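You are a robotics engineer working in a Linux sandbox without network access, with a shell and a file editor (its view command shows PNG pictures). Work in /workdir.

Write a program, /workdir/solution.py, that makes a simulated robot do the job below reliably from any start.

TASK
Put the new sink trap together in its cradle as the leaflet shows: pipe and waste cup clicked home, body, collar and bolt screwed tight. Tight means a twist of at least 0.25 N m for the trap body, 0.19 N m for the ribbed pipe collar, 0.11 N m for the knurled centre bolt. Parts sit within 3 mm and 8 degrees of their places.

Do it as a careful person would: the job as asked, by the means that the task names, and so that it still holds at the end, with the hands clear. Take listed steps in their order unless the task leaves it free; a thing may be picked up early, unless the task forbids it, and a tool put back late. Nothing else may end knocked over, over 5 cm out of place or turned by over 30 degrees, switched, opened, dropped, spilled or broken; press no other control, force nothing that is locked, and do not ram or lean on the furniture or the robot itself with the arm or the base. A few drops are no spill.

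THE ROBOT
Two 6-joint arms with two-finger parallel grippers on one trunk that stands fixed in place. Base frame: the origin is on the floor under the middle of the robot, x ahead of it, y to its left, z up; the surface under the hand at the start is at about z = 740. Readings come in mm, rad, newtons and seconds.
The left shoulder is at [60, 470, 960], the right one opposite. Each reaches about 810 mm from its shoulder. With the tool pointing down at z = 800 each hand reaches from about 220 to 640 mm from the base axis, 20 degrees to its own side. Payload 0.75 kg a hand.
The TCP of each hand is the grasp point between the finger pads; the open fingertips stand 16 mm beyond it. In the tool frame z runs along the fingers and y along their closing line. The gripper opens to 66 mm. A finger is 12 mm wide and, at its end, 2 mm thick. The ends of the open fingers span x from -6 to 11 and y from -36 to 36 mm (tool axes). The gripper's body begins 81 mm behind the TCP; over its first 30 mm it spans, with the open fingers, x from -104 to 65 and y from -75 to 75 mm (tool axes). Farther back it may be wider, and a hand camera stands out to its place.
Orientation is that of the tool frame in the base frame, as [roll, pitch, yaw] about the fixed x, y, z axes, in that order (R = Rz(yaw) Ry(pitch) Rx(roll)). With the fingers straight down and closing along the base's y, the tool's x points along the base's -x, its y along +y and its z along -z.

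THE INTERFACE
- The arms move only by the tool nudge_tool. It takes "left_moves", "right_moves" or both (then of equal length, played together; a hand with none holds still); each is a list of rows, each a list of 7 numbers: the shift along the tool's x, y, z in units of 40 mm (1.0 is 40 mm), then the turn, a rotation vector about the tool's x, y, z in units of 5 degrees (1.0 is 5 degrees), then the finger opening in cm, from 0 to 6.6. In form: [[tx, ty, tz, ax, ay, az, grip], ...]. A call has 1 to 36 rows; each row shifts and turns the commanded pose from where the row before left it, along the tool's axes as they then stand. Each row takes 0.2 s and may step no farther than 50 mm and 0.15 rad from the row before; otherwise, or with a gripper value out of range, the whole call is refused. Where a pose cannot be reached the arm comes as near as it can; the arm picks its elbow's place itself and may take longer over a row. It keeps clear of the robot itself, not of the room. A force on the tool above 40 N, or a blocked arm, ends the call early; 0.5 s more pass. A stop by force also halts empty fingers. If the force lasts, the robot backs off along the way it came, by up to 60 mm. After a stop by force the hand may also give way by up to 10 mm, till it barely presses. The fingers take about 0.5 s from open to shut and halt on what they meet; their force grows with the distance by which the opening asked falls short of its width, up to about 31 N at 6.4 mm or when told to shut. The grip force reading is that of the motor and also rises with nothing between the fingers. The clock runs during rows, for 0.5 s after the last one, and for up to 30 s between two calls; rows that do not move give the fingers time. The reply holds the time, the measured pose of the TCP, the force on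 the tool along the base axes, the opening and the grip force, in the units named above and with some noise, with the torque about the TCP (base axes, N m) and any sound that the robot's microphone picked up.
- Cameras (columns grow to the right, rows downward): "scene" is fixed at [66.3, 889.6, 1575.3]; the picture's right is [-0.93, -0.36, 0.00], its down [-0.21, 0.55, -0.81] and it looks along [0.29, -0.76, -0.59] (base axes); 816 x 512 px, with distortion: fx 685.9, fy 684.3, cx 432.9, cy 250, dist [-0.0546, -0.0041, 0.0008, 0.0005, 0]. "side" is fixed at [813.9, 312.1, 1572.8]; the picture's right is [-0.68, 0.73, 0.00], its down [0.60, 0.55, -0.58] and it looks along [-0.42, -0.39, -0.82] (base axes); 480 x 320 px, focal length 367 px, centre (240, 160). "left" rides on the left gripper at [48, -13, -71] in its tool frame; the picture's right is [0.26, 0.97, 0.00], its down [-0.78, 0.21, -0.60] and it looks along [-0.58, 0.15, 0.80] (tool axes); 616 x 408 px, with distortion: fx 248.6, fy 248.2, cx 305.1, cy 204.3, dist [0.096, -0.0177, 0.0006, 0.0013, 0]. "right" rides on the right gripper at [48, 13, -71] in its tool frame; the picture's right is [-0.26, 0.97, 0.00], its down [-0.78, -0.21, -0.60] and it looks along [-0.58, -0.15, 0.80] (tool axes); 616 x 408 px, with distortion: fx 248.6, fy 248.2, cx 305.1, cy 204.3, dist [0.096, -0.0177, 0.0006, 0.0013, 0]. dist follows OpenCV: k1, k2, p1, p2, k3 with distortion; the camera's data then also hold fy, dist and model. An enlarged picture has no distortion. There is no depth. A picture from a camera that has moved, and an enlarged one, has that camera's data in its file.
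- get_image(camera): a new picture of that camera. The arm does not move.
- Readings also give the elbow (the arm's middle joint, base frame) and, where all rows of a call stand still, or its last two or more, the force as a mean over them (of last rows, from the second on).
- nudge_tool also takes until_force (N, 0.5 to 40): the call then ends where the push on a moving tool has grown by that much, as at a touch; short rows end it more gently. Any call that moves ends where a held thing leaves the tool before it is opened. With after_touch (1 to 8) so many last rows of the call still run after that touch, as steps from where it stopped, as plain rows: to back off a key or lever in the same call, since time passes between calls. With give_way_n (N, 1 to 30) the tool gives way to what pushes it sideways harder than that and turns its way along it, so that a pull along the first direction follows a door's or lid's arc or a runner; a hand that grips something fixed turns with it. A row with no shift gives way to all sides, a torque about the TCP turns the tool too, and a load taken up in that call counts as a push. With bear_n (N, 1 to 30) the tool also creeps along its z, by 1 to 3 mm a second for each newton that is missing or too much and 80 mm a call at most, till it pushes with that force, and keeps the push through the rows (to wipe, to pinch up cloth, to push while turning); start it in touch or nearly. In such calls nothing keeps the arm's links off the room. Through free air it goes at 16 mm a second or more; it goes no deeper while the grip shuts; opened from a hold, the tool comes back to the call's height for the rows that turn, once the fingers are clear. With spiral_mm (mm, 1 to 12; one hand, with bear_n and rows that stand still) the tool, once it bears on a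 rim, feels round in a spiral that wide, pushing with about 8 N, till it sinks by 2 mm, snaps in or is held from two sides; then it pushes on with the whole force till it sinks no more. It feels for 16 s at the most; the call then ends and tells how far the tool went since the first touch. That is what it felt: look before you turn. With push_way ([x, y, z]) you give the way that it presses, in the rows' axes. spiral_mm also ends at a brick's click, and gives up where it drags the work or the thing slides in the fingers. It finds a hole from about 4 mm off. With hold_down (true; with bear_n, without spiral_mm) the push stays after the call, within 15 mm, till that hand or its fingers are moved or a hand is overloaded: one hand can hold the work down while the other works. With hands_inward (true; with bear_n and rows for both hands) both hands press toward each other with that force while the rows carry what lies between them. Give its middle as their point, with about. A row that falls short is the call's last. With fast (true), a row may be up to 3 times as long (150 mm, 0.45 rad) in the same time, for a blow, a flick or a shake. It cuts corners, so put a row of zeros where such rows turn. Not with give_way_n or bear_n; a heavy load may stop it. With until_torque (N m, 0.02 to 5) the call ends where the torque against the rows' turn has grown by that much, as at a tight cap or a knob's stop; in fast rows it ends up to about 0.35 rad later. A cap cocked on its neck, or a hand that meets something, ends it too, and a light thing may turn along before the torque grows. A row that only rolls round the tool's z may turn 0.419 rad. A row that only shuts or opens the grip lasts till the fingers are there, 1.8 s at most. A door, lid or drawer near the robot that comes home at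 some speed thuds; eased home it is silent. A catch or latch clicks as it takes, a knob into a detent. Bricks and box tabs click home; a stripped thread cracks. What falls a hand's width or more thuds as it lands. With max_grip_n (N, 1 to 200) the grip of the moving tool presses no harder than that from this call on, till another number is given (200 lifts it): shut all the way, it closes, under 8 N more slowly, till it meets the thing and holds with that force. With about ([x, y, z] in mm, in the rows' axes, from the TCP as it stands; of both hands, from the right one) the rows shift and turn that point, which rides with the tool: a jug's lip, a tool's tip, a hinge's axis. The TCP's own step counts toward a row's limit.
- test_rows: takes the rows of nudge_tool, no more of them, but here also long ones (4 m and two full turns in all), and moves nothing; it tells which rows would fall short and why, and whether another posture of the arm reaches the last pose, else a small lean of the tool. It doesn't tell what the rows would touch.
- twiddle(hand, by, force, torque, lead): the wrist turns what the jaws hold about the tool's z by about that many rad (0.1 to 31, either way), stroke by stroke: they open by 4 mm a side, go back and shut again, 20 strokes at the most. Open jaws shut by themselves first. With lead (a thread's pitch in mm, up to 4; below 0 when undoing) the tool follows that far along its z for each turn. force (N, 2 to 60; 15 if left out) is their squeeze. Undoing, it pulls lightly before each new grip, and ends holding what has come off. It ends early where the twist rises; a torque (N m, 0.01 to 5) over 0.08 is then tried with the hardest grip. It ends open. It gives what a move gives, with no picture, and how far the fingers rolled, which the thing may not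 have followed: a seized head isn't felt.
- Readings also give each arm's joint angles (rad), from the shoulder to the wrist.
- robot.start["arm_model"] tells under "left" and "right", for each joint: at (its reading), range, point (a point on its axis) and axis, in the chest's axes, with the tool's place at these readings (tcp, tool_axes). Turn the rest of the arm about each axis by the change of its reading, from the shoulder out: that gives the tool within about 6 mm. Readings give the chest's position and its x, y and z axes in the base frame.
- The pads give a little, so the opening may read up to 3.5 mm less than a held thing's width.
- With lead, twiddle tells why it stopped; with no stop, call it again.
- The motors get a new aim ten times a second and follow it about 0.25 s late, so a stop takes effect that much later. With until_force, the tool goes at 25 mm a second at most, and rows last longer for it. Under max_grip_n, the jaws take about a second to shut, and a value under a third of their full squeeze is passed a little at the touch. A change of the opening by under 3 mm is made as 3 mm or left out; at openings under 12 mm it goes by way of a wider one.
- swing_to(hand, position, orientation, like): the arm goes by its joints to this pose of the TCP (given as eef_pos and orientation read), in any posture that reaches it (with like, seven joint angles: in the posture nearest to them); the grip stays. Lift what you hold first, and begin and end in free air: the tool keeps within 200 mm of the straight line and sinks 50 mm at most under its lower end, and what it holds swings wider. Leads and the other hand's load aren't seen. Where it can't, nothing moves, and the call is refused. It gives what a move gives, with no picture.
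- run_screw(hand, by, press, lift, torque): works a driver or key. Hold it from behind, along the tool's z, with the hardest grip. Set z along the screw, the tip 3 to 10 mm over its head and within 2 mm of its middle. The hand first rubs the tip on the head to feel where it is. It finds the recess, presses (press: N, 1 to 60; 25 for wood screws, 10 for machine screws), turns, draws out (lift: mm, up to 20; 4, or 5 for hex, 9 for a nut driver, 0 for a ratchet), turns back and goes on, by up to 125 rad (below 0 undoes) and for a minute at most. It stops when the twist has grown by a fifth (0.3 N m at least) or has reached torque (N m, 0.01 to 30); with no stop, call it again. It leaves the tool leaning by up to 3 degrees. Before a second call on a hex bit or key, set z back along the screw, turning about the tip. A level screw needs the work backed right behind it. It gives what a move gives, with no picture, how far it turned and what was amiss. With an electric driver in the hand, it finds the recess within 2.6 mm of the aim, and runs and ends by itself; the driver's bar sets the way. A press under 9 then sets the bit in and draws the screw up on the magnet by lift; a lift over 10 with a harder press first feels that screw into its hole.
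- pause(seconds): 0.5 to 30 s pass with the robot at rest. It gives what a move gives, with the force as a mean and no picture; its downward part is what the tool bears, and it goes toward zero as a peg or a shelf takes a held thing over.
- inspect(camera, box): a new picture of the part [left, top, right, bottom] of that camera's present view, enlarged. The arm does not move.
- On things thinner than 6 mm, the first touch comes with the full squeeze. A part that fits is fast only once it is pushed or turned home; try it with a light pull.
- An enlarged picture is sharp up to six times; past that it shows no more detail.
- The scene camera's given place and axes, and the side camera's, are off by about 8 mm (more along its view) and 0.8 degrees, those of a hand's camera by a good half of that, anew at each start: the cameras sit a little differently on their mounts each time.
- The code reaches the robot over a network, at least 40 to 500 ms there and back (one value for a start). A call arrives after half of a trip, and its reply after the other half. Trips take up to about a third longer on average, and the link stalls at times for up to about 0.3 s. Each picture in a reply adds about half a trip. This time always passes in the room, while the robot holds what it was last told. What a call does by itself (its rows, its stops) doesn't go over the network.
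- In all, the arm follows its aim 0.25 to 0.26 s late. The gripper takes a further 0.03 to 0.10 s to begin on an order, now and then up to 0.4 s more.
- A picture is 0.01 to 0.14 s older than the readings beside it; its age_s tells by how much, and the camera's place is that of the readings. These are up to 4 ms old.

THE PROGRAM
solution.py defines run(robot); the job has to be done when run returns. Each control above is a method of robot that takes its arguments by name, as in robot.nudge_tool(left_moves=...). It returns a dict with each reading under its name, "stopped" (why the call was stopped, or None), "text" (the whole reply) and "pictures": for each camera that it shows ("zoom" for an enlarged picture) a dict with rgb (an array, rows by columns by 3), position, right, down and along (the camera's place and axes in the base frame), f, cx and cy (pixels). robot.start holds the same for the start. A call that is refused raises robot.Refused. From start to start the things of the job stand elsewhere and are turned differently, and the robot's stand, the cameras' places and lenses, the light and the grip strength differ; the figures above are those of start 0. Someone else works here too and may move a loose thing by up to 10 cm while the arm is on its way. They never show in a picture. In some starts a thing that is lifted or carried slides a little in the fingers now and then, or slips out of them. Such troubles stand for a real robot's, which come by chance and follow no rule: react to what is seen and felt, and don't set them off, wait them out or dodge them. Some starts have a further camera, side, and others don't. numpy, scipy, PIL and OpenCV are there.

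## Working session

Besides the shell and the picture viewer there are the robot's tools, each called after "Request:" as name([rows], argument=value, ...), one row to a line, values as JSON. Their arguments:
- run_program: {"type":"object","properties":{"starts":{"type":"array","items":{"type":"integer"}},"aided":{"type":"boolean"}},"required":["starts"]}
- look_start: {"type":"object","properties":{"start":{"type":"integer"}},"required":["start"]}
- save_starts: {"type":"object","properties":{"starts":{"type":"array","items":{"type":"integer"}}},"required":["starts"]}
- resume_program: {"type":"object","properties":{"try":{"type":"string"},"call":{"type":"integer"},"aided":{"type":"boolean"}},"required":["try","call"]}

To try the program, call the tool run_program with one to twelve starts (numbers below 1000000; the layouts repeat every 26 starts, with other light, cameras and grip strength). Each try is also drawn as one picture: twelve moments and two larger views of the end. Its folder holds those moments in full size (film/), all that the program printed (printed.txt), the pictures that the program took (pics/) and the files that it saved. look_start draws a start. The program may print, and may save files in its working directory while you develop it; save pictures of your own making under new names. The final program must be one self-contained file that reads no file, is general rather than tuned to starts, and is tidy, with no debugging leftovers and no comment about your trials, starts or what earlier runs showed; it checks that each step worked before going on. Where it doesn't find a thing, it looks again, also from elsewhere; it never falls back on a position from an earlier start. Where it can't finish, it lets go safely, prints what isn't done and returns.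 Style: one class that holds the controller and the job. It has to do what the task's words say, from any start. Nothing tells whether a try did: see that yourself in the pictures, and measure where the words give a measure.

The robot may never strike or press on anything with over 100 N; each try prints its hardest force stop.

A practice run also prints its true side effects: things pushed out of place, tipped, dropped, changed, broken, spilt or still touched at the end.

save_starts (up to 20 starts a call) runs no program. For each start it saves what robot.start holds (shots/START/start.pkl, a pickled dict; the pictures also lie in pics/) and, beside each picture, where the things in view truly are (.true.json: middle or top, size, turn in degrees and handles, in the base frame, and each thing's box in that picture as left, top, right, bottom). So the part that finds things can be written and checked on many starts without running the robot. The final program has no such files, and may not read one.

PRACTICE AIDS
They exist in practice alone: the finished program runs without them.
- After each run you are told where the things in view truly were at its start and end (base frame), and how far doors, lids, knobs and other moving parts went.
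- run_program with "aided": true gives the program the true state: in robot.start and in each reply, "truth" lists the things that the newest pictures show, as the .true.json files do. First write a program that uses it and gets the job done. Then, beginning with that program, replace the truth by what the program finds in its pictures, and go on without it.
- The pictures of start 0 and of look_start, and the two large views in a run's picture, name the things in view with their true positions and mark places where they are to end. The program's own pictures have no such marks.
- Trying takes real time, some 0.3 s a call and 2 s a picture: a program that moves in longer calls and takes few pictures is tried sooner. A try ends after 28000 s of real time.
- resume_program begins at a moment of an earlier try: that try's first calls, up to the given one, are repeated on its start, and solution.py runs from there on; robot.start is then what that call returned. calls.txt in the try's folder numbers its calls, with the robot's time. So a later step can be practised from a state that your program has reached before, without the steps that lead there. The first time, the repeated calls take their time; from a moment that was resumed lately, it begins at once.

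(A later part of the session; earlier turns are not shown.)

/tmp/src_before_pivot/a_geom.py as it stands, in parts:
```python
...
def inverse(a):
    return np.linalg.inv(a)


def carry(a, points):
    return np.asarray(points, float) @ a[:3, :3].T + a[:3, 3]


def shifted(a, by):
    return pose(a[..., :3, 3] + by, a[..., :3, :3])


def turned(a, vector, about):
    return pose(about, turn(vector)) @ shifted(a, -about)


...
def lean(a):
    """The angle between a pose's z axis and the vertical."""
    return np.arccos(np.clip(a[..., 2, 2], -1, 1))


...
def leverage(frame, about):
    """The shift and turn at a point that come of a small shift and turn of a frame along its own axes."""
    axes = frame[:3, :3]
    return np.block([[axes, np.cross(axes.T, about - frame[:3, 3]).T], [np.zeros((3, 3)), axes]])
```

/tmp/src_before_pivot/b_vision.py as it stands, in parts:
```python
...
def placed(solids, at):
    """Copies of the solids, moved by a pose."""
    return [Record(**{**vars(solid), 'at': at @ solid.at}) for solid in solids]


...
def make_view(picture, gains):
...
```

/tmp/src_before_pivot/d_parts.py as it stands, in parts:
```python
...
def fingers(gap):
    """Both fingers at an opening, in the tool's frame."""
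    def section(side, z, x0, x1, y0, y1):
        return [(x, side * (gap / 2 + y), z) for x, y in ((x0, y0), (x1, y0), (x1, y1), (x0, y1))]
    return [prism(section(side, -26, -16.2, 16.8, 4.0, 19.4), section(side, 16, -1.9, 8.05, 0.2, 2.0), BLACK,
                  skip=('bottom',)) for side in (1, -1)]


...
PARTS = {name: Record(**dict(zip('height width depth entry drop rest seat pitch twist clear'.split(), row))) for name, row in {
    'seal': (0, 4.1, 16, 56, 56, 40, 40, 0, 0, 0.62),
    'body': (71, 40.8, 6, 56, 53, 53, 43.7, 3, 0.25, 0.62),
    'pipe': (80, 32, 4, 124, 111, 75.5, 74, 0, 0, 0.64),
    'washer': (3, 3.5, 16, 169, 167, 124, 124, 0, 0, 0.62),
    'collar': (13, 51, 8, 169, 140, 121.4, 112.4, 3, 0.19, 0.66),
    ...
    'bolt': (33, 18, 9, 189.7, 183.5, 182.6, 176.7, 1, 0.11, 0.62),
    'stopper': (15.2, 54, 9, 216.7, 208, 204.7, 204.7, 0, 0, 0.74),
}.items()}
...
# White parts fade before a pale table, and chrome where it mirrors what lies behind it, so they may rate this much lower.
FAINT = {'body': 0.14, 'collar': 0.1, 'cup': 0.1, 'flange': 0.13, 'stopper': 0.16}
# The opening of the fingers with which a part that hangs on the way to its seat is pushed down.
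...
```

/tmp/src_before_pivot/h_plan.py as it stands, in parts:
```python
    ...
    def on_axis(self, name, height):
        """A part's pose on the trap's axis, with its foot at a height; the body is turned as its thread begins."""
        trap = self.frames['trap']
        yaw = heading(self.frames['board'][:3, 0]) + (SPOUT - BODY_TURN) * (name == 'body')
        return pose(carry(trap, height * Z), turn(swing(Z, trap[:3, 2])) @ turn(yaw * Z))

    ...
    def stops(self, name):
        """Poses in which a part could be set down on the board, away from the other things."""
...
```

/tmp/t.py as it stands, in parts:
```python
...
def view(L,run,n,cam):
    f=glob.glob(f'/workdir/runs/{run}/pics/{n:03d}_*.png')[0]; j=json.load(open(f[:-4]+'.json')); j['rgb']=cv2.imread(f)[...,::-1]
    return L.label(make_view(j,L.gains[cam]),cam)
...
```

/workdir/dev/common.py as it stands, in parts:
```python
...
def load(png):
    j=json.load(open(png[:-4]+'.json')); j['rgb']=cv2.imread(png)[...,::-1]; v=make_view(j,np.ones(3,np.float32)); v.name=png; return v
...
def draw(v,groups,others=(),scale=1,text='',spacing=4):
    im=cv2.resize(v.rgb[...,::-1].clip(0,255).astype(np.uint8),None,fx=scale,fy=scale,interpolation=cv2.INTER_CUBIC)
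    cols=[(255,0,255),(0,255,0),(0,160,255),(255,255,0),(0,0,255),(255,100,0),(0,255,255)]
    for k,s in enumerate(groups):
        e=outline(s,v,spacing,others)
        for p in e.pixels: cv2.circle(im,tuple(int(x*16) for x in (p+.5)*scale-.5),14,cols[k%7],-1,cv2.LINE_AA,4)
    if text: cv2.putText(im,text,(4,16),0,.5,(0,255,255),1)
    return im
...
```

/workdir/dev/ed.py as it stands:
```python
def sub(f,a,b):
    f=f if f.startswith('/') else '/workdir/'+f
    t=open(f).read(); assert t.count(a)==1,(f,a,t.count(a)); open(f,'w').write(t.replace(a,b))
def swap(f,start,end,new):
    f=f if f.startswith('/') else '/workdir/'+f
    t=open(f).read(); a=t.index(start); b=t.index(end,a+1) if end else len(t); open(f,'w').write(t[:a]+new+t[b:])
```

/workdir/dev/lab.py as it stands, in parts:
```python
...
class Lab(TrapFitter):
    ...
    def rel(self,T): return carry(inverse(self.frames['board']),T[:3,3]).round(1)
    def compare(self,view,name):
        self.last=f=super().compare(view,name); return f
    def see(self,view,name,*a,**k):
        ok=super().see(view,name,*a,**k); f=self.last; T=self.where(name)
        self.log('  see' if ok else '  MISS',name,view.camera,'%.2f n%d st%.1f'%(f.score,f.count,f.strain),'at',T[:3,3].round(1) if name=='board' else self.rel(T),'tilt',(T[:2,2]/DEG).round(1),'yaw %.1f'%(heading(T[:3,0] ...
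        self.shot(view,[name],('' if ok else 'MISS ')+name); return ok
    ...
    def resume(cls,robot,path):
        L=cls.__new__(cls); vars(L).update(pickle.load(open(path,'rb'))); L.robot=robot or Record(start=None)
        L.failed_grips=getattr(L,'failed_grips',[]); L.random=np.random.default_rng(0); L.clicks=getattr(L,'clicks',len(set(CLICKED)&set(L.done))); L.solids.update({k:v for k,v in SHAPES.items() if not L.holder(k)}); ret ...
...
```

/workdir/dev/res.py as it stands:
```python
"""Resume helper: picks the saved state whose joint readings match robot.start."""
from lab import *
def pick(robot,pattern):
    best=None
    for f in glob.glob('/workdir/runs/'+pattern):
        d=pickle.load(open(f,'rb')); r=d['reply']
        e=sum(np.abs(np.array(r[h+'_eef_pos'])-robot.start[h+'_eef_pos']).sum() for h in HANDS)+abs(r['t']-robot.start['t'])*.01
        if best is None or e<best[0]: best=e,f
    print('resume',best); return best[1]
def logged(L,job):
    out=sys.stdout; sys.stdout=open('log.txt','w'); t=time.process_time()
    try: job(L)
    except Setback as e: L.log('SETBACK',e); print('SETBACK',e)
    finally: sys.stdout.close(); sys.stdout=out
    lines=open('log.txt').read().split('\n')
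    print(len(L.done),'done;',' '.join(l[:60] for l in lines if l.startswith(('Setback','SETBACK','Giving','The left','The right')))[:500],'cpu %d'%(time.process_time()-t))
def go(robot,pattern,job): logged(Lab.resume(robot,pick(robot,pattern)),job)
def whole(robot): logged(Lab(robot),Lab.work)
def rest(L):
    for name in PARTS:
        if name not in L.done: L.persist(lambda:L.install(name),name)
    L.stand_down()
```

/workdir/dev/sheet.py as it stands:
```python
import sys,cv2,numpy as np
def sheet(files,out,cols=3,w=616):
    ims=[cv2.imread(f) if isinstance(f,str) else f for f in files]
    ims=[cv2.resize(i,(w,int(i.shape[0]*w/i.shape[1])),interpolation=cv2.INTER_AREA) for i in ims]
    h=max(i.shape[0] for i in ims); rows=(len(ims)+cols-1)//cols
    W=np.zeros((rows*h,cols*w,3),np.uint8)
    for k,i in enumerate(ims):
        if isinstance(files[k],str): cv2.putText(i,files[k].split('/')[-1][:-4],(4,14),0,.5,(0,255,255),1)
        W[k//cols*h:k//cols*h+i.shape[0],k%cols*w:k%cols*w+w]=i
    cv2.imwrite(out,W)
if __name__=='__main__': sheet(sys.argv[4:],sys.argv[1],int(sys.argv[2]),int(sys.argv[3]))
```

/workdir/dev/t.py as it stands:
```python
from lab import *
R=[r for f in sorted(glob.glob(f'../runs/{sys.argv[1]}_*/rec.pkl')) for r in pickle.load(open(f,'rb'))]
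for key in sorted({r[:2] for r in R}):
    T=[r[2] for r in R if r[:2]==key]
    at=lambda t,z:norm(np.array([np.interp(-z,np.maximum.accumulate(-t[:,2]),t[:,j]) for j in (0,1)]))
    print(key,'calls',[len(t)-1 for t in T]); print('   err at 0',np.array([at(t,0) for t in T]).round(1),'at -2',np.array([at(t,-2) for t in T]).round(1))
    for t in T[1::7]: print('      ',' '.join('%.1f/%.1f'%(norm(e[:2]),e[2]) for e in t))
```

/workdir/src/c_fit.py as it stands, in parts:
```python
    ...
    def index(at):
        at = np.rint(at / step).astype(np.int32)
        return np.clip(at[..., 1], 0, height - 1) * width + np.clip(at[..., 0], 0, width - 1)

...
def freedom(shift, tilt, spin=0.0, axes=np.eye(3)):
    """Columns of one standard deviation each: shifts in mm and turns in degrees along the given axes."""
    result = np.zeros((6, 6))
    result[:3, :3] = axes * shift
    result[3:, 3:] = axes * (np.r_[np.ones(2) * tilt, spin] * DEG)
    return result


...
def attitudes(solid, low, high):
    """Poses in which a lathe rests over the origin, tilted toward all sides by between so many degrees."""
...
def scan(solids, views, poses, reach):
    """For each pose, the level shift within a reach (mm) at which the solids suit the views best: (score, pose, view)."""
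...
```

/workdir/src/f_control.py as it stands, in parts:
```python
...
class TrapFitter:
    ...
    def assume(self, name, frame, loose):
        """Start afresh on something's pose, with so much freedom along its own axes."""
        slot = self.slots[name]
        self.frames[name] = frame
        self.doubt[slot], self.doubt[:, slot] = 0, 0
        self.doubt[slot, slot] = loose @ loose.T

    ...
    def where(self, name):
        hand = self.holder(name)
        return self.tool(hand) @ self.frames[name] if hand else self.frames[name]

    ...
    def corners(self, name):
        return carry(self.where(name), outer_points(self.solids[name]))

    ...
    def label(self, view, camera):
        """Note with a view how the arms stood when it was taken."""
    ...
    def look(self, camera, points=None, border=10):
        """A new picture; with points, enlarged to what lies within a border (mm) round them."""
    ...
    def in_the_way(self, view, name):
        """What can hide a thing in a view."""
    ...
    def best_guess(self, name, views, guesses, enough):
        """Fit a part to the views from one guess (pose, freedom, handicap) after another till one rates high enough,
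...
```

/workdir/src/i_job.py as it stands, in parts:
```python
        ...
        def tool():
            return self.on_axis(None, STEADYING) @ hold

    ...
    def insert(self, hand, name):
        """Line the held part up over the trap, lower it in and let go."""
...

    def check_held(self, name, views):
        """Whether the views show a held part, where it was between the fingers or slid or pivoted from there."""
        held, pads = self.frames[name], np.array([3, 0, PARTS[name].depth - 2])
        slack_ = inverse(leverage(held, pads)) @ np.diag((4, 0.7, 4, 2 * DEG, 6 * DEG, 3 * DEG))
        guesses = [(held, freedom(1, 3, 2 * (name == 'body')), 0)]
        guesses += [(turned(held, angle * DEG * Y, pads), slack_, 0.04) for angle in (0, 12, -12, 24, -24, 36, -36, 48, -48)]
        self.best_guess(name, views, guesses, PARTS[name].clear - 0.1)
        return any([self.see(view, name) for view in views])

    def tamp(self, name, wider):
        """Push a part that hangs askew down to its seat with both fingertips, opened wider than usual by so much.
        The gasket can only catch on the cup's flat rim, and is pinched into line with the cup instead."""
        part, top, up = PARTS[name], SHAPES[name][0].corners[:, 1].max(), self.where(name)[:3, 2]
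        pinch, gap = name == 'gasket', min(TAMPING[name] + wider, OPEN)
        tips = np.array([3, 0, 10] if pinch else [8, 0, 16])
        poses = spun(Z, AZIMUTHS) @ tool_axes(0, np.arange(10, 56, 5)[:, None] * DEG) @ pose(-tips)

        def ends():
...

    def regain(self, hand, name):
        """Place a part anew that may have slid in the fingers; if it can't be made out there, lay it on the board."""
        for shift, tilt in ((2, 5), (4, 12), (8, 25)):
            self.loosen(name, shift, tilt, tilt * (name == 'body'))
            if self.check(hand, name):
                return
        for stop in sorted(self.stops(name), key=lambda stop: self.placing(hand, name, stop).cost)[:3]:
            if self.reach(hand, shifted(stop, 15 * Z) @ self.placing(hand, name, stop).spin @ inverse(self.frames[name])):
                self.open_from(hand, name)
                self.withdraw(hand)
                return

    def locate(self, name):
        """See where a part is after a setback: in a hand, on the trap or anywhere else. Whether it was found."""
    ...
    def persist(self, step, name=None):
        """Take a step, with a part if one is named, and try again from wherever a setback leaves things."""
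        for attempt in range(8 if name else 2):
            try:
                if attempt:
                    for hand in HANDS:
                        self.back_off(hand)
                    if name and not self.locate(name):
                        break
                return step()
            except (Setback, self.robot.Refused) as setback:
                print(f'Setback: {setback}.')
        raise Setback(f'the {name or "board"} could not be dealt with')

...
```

```bash
cd /workdir && cat >> dev/lab.py <<'E'
def picture_of(run,n):
    calls=[int(l.split()[0]) for l in open(f'/workdir/runs/{run}/calls.txt') if 'inspect' in l or 'get_image' in l]
    pics=sorted((f for f in glob.glob(f'/workdir/runs/{run}/pics/*.png') if not os.path.basename(f).startswith('000')),key=lambda f:int(os.path.basename(f).split('_')[0]))
    return pics[calls.index(n)]
E
sed -i "s#f=glob.glob(f'/workdir/runs/{run}/pics/{n:03d}_\*.png')\[0\]#f=picture_of(run,n)#" /tmp/t.py && cp /tmp/t.py dev/t_held.py && python /tmp/t.py 2>&1 | tail -20
```

```text
130 True T0 38/37@0 35/38@0 33/41@1 34/39@0 19/21@22 22/11@19 22/15@33 20/13@27 24/25@49 27/8@50
131 True T0 51/31@0 51/30@0 50/29@0 51/29@0 30/8@4 21/23@2 22/33@24 27/7@39 24/26@45 28/7@43
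133 True T2 39/30@2 40/30@2 39/30@2 19/31@0 23/36@13 21/20@15 24/31@44 23/12@23 22/41@63 30/5@47
135 True T1 34/55@1 34/55@1 24/57@1 32/41@1 15/26@23 21/17@20 24/29@43 33/11@41 17/29@58 33/9@51
136 True T1 49/22@1 49/21@1 36/18@1 30/10@10 26/7@15 31/5@18 17/21@31 27/11@34 11/12@48 27/12@41
138 True T0 39/43@0 38/42@0 36/42@0 39/41@0 27/4@10 18/25@18 21/25@43 18/18@24 22/25@49 21/15@54
143 True T0 39/24@0 51/10@2 34/8@11 42/25@0 33/8@11 21/12@29 21/29@31 12/12@48 17/35@65 14/17@56
147 True T1 62/27@1 62/35@0 48/12@2 62/28@1 37/11@8 39/14@17 32/4@31 35/18@42 30/7@34 33/15@48
150 True T0 36/56@0 37/54@0 37/55@0 37/54@0 19/27@17 25/7@34 25/16@25 28/9@37 20/36@50 30/7@47
153 True T0 36/45@0 35/44@0 35/44@0 35/44@0 22/45@11 13/18@23 18/35@37 17/17@31 18/25@46 16/20@50
132 True T0 37/63@0 39/62@0 37/64@0 26/14@17 22/24@21 31/7@38 32/8@27 36/4@45 22/31@44 38/3@48
137 True T0 59/28@0 57/28@1 47/16@0 42/10@14 34/6@23 32/9@24 31/6@26 37/12@33 27/7@34 30/10@54
139 True T0 41/48@0 41/49@0 40/47@0 25/15@18 23/34@22 27/16@29 28/17@27 35/14@43 26/6@49 38/8@48
142 True T1 33/17@2 37/9@2 38/12@3 38/8@4 36/9@3 40/15@5 18/24@26 21/19@37 15/22@47 18/22@50
149 True T1 32/39@2 42/43@1 43/27@2 33/50@1 32/9@9 20/20@27 23/45@33 10/24@38 20/29@48 10/19@54
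154 True T3 27/7@2 36/12@14 36/25@1 35/12@14 29/13@10 37/9@19 21/28@36 32/6@27 18/23@45 37/11@42
```

```bash
cd /workdir && for r in runs/068_* runs/070_* runs/071_*; do echo -n "${r:14}: "; sed -n '/===== stopper/,$p' $r/log.txt | awk '/plan stopper/{printf "%s ", $NF} /shut right|shut left/{printf "g%s/%s ", $7,$9} /left the tool/{printf "DROP "} /^Setback: the stopper/{printf "S "}'; echo -n " || other drops: "; awk '/=====/{p=$4} /left the tool/{if(p!="stopper")printf "%s ",p}' $r/log.txt; echo; done; python dev/sheet.py /tmp/s.jpg 3 480 /tmp/c0.jpg /tmp/c2.jpg /tmp/c4.jpg /tmp/c1.jpg /tmp/c3.jpg /tmp/c5.jpg; sed -n '/def grips/,/def handling_costs/p' src/h_plan.py
```

```text
130: t35 g52.2/33  || other drops: body 
131: t50 g51.9/33 S  || other drops: body flange 
133: t35 g51.8/32  || other drops: 
135: t35 g52.2/27  || other drops: 
136: t20 g51.8/34  || other drops: 
138: t50 g51.9/33 DROP t50 g52.2/33 S  || other drops: 
143: t55 g52.6/26  || other drops: 
147: t5 g51.8/32  || other drops: 
150: t45 g52.0/33  || other drops: washer 
153: t50 g52.5/28 DROP t50 g52.5/29  || other drops: 
132: t40 g51.8/33  || other drops: 
137: t10 g52.4/31  || other drops: 
139: t40 g52.1/33  || other drops: 
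142: t55 g52.7/29 DROP S t55 g52.7/29 S S NONE  || other drops: washer 
149: t55 g52.5/28  || other drops: 
154: t25 g52.1/33 DROP t25 g51.8/33 DROP t25 g51.8/33 S S  || other drops: cup 
    def grips(name):
        """Poses of the tool that hold a part, in its frame, by kind and azimuth, and what speaks against each kind."""
        part = PARTS[name]
        if name in BY_THE_WALL:
            radius = SHAPES[name][0].corners[:, 0].mean()
            kinds = [(pose((0, side * radius, part.height + rise)) @ tool_axes(0, tilt) @ pose((-8, 0, -part.depth)),
                      2 * rise + 2 * tilt ** 2)
                     for side in (1, -1) for rise in (0, 1.3) for tilt in TILTS[(TILTS >= 0) & (TILTS < 1)]]
        else:
            kinds = [(pose(part.height * Z) @ tool_axes(0, tilt) @ pose(offset), cost + 0.5 * tilt ** 2) for tilt in TILTS
                     for offset, cost in (((-3, 0, -part.depth), 0), ((-3 - 3 * np.sign(tilt), 0, -14.5), 3))]
        poses, costs = map(np.array, zip(*kinds))
        return spun(Z, AZIMUTHS) @ poses[:, None], costs[:, None]

    @staticmethod
    def opening(name):
        return min(OPEN, PARTS[name].width + 14)

    @staticmethod
    def stand_off(tools, share=1.0):
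        """Where the tool waits and looks before it closes in."""
        return shifted(tools, 45 * share * unit(Z - tools[..., :3, 2]))

    @staticmethod
    def backed(tools, by):
        return tools @ pose(-by * Z)

    def on_axis(self, name, height):
        """A part's pose on the trap's axis, with its foot at a height; the body is turned as its thread begins."""
        trap = self.frames['trap']
        yaw = heading(self.frames['board'][:3, 0]) + (SPOUT - BODY_TURN) * (name == 'body')
        return pose(carry(trap, height * Z), turn(swing(Z, trap[:3, 2])) @ turn(yaw * Z))

    def trap_before(self, name):
        """The trap as it will stand when it is a part's turn."""
        solids = placed(BOWL, self.frames['trap'])
        for earlier in parts_before(name):
            solids += placed(SHAPES[earlier], self.on_axis(earlier, PARTS[earlier].seat))
        return solids

    def handling_costs(self, hand, name, at, grips, solids, rise=30, leniency=0):
```

View /tmp/s.jpg

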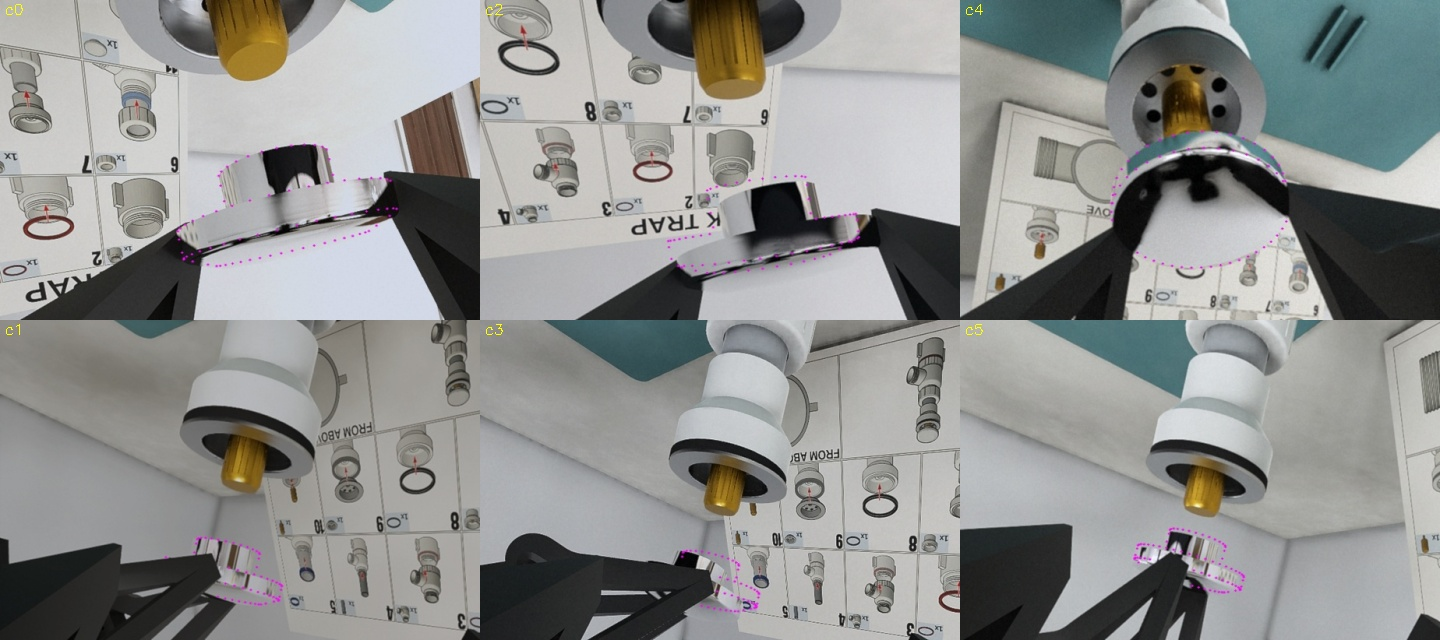

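```bash
cd /workdir && cat > /tmp/e.py <<'E'
import sys; sys.path.insert(0,'dev')
from ed import *
I='src/i_job.py'; D='src/d_parts.py'
swap(I,"    def check_held(","    def tamp(","")
swap(I,"    def regain(","        for stop in sorted(self.stops(name)",'''    def regain(self, hand, name):
        """Place a part anew that may have slid or pivoted in the fingers. If that isn't plain to see, lay it on the board."""
        held, pads, down = self.frames[name], np.array([3, 0, PARTS[name].depth]), -self.tool(hand)[2, :3]
        loose = inverse(leverage(held, pads)) @ np.diag((3, 0.7, 3, 2 * DEG, 6 * DEG, 3 * DEG))
        guesses = [(shifted(turned(held, angle * DEG * Y, pads), slide * down), loose, 0.001 * abs(angle))
                   for angle in (0, 14, -14, 28, -28, 42, -42) for slide in (0, 7)]
        view = self.look(hand, self.corners(name), 20)
        if self.best_guess(name, [view], guesses, PARTS[name].clear) > 0.48 and self.see(view, name):
            return
        self.assume(name, held, freedom(4, 10))
''')
sub(I,"range(8 if name else 2)","range(12 if name else 2)")
sub(D,"'stopper': (15.2, 54, 9,","'stopper': (12.2, 54, 9,")
sub(D,"'stopper': 0.16}","'stopper': 0.14}")
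E
python /tmp/e.py; cat > solution.py <<'E'
import sys; sys.path.insert(0,'/workdir/dev')
from res import *
def job(L):
    L.locate('stopper'); rest(L)
def run(robot): go(robot,'071_start142/at_*_stopper_recover.pkl',job)
E
ls runs/071_start142/*stopper*
```

```text
runs/071_start142/at_0929_stopper.pkl
runs/071_start142/at_0941_stopper_recover.pkl
runs/071_start142/at_0943_stopper.pkl
runs/071_start142/at_0951_stopper_recover.pkl
runs/071_start142/at_0953_stopper.pkl
runs/071_start142/at_1000_stopper_recover.pkl
runs/071_start142/at_1004_stopper.pkl
runs/071_start142/at_1004_stopper_recover.pkl
```

Request:
resume_program(try="071_start142", call=1000)

```text
start 142: the program ran to its end; ended at 2145 s after 178 calls; force stops 0; side effects: none; picture: runs/072_start142/film.png
truly, at the start (base frame, mm): red bowl seal middle [400.0, 235.0, 761.0], turned -90.0 degrees; blue pipe washer middle [535.0, 255.0, 762.0], turned -90.0 degrees; black waste gasket middle [395.0, -80.0, 761.0], turned -90.0 degrees; waste flange middle [448.0, -241.0, 757.0], turned 159.0 degrees; domed stopper middle [536.0, -105.0, 761.0], turned 113.0 degrees; trap body middle [377.0, 125.0, 790.0], turned 24.0 degrees; tail pipe middle [626.0, 109.0, 797.0], turned -86.0 degrees; ribbed pipe collar middle [308.0, 327.0, 760.0], turned -10.0 degrees; waste cup middle [316.0, -53.0, 773.0], turned -70.0 degrees; knurled centre bolt middle [623.0, 208.0, 770.0], turned -83.0 degrees; teal trap board middle [480.0, 95.0, 755.0], turned -90.0 degrees; trap bowl middle [525.0, 95.0, 778.0], turned -90.0 degrees
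truly, at the end (base frame, mm): red bowl seal middle [525.0, 95.0, 792.0], turned -47.0 degrees; blue pipe washer middle [525.0, 95.0, 877.0], turned -124.0 degrees; black waste gasket middle [525.0, 95.0, 948.0], turned -63.0 degrees; waste flange middle [525.0, 96.0, 945.0], turned 88.0 degrees; domed stopper middle [516.0, 95.0, 970.0], turned 163.0 degrees; trap body middle [525.0, 81.0, 834.0], turned -92.0 degrees; tail pipe middle [525.0, 96.0, 872.0], turned -89.0 degrees; ribbed pipe collar middle [525.0, 96.0, 874.0], turned -134.0 degrees; waste cup middle [525.0, 96.0, 925.0], turned -61.0 degrees; knurled centre bolt middle [525.0, 96.0, 947.0], turned -137.0 degrees
resume (np.float64(0.6140000000000663), '/workdir/runs/071_start142/at_1000_stopper_recover.pkl')
9 done; Setback: the stopper is not to be found. SETBACK the stopper could not be dealt with cpu 106
```

```bash
cd /workdir && head -8 runs/072_start142/log.txt | cut -c1-130; cat > dev/t_askew.py <<'E'
from lab import *
L=Lab.resume(None,'/workdir/runs/071_start142/at_1004_stopper.pkl'); L.pictures=False; name='stopper'; part=PARTS[name]
def view(n,cam):
    f=picture_of('071_start142',n); j=json.load(open(f[:-4]+'.json')); j['rgb']=cv2.imread(f)[...,::-1]
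    return L.label(make_view(j,L.gains[cam]),cam)
V=[view(1003,'left'),view(1004,'right')]
askew=np.concatenate([L.on_axis(None,h)@attitudes(SHAPES[name][0],12,58) for h in np.arange(part.entry,part.seat-14,-3.5)[:9]])
F=sorted(scan(SHAPES[name][:1],V,askew,20),key=lambda f:-f[0])
print([(round(float(s),2),L.rel(carry(at,(0,0,11))[None].repeat(1,0)[0]*np.eye(4)[:3,:3].diagonal()[None].T@np.array([[0,0,0,1.]])).tolist(),int(lean(at)/DEG)) for s,at,_ in F[:4]])
for k,(s,at,_) in enumerate(F[:8]):
    sc=L.best_guess(name,V,[(at,freedom(2,6),0)],1); print('%.2f'%sc,L.rel(L.where(name)),int(lean(L.where(name))/DEG),[round(L.compare(v,name).score,2) for v in V])
    if k==0:
        for i,v in enumerate(V): cv2.imwrite('/tmp/c%d.jpg'%i,draw(v,[placed(SHAPES[name],L.where(name))],L.in_the_way(v,name),spacing=7))
E
python dev/t_askew.py;  python dev/sheet.py /tmp/s.jpg 2 500 /tmp/c0.jpg /tmp/c1.jpg
```

```text
1000  1779 RECOVER stopper
1003  1787   see trap left 0.69 n615 st0.6 at [ 0.2 -0.1  0. ] tilt [-0.1 -0.1] yaw 0.7 #309
1004  1787   MISS trap right 0.45 n369 st2.5 at [ 0.2 -0.1  0. ] tilt [-0.1 -0.1] yaw 0.7 #310
1004  1787   MISS trap right 0.45 n370 st2.5 at [ 0.2 -0.1  0. ] tilt [-0.1 -0.1] yaw 0.7 #311
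1004  1787   MISS stopper left 0.33 n199 st0.3 at [  0.5   5.7 207.3] tilt [-37.1 -17.1]  #312
1004  1787   MISS stopper right 0.34 n157 st2.1 at [  0.5   5.7 207.3] tilt [-37.1 -17.1]  #313
1010  1812 recognise stopper False 0.00@(106,-103)T0 0.18@(71,-44)T7 0.13@(32,-76)T0 0.00@(110,-105)T0 0.00@(69,-48)T0 0.10@(33,-7
1012  1820   see board left 0.98 n187 st1.9 at [524.7 102.2 750. ] tilt [0. 0.] yaw 0.4 #314Traceback (most recent call last):
  File "/workdir/dev/t_askew.py", line 9, in <module>
    print([(round(float(s),2),L.rel(carry(at,(0,0,11))[None].repeat(1,0)[0]*np.eye(4)[:3,:3].diagonal()[None].T@np.array([[0,0,0,1.]])).tolist(),int(lean(at)/DEG)) for s,at,_ in F[:4]])
                                    ~~~~~~~~~~~~~~~~~~~~~~~~~~~~~~~~~~~~~~~~~~~~~~~~~~~~~~~~~~~~~~~~~~~~~~~~~~~^~~~~~~~~~~~~~~~~~~~~~~
ValueError: matmul: Input operand 1 has a mismatch in its core dimension 0, with gufunc signature (n?,k),(k,m?)->(n?,m?) (size 1 is different from 3)
```

View /tmp/s.jpg

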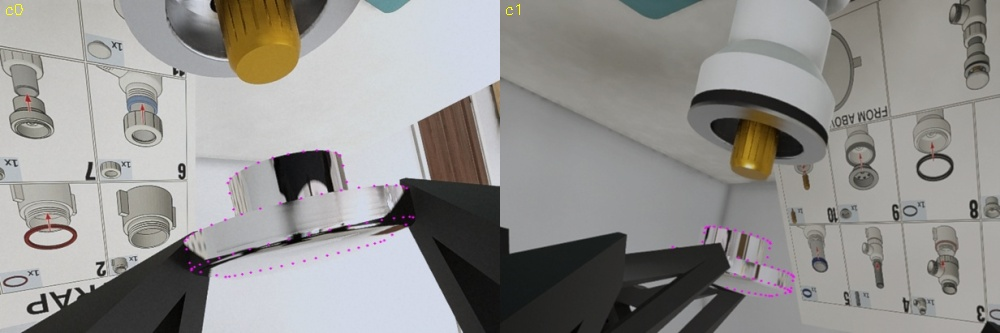

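```bash
cd /workdir && ls && wc -l src/*.py && ls runs | tail -5 && cat dev/logged.py
```

```text
dev
old
pics
runs
shots
solution.py
src
start0
    98 src/a_geom.py
   248 src/b_vision.py
   184 src/c_fit.py
   103 src/d_parts.py
   128 src/e_arm.py
   467 src/f_control.py
   168 src/g_job.py
   130 src/h_plan.py
   486 src/i_job.py
  2012 total
071_start139
071_start142
071_start149
071_start154
072_start142
import sys; sys.path.insert(0,'/workdir/dev')
from res import *
def run(robot): whole(robot)
```

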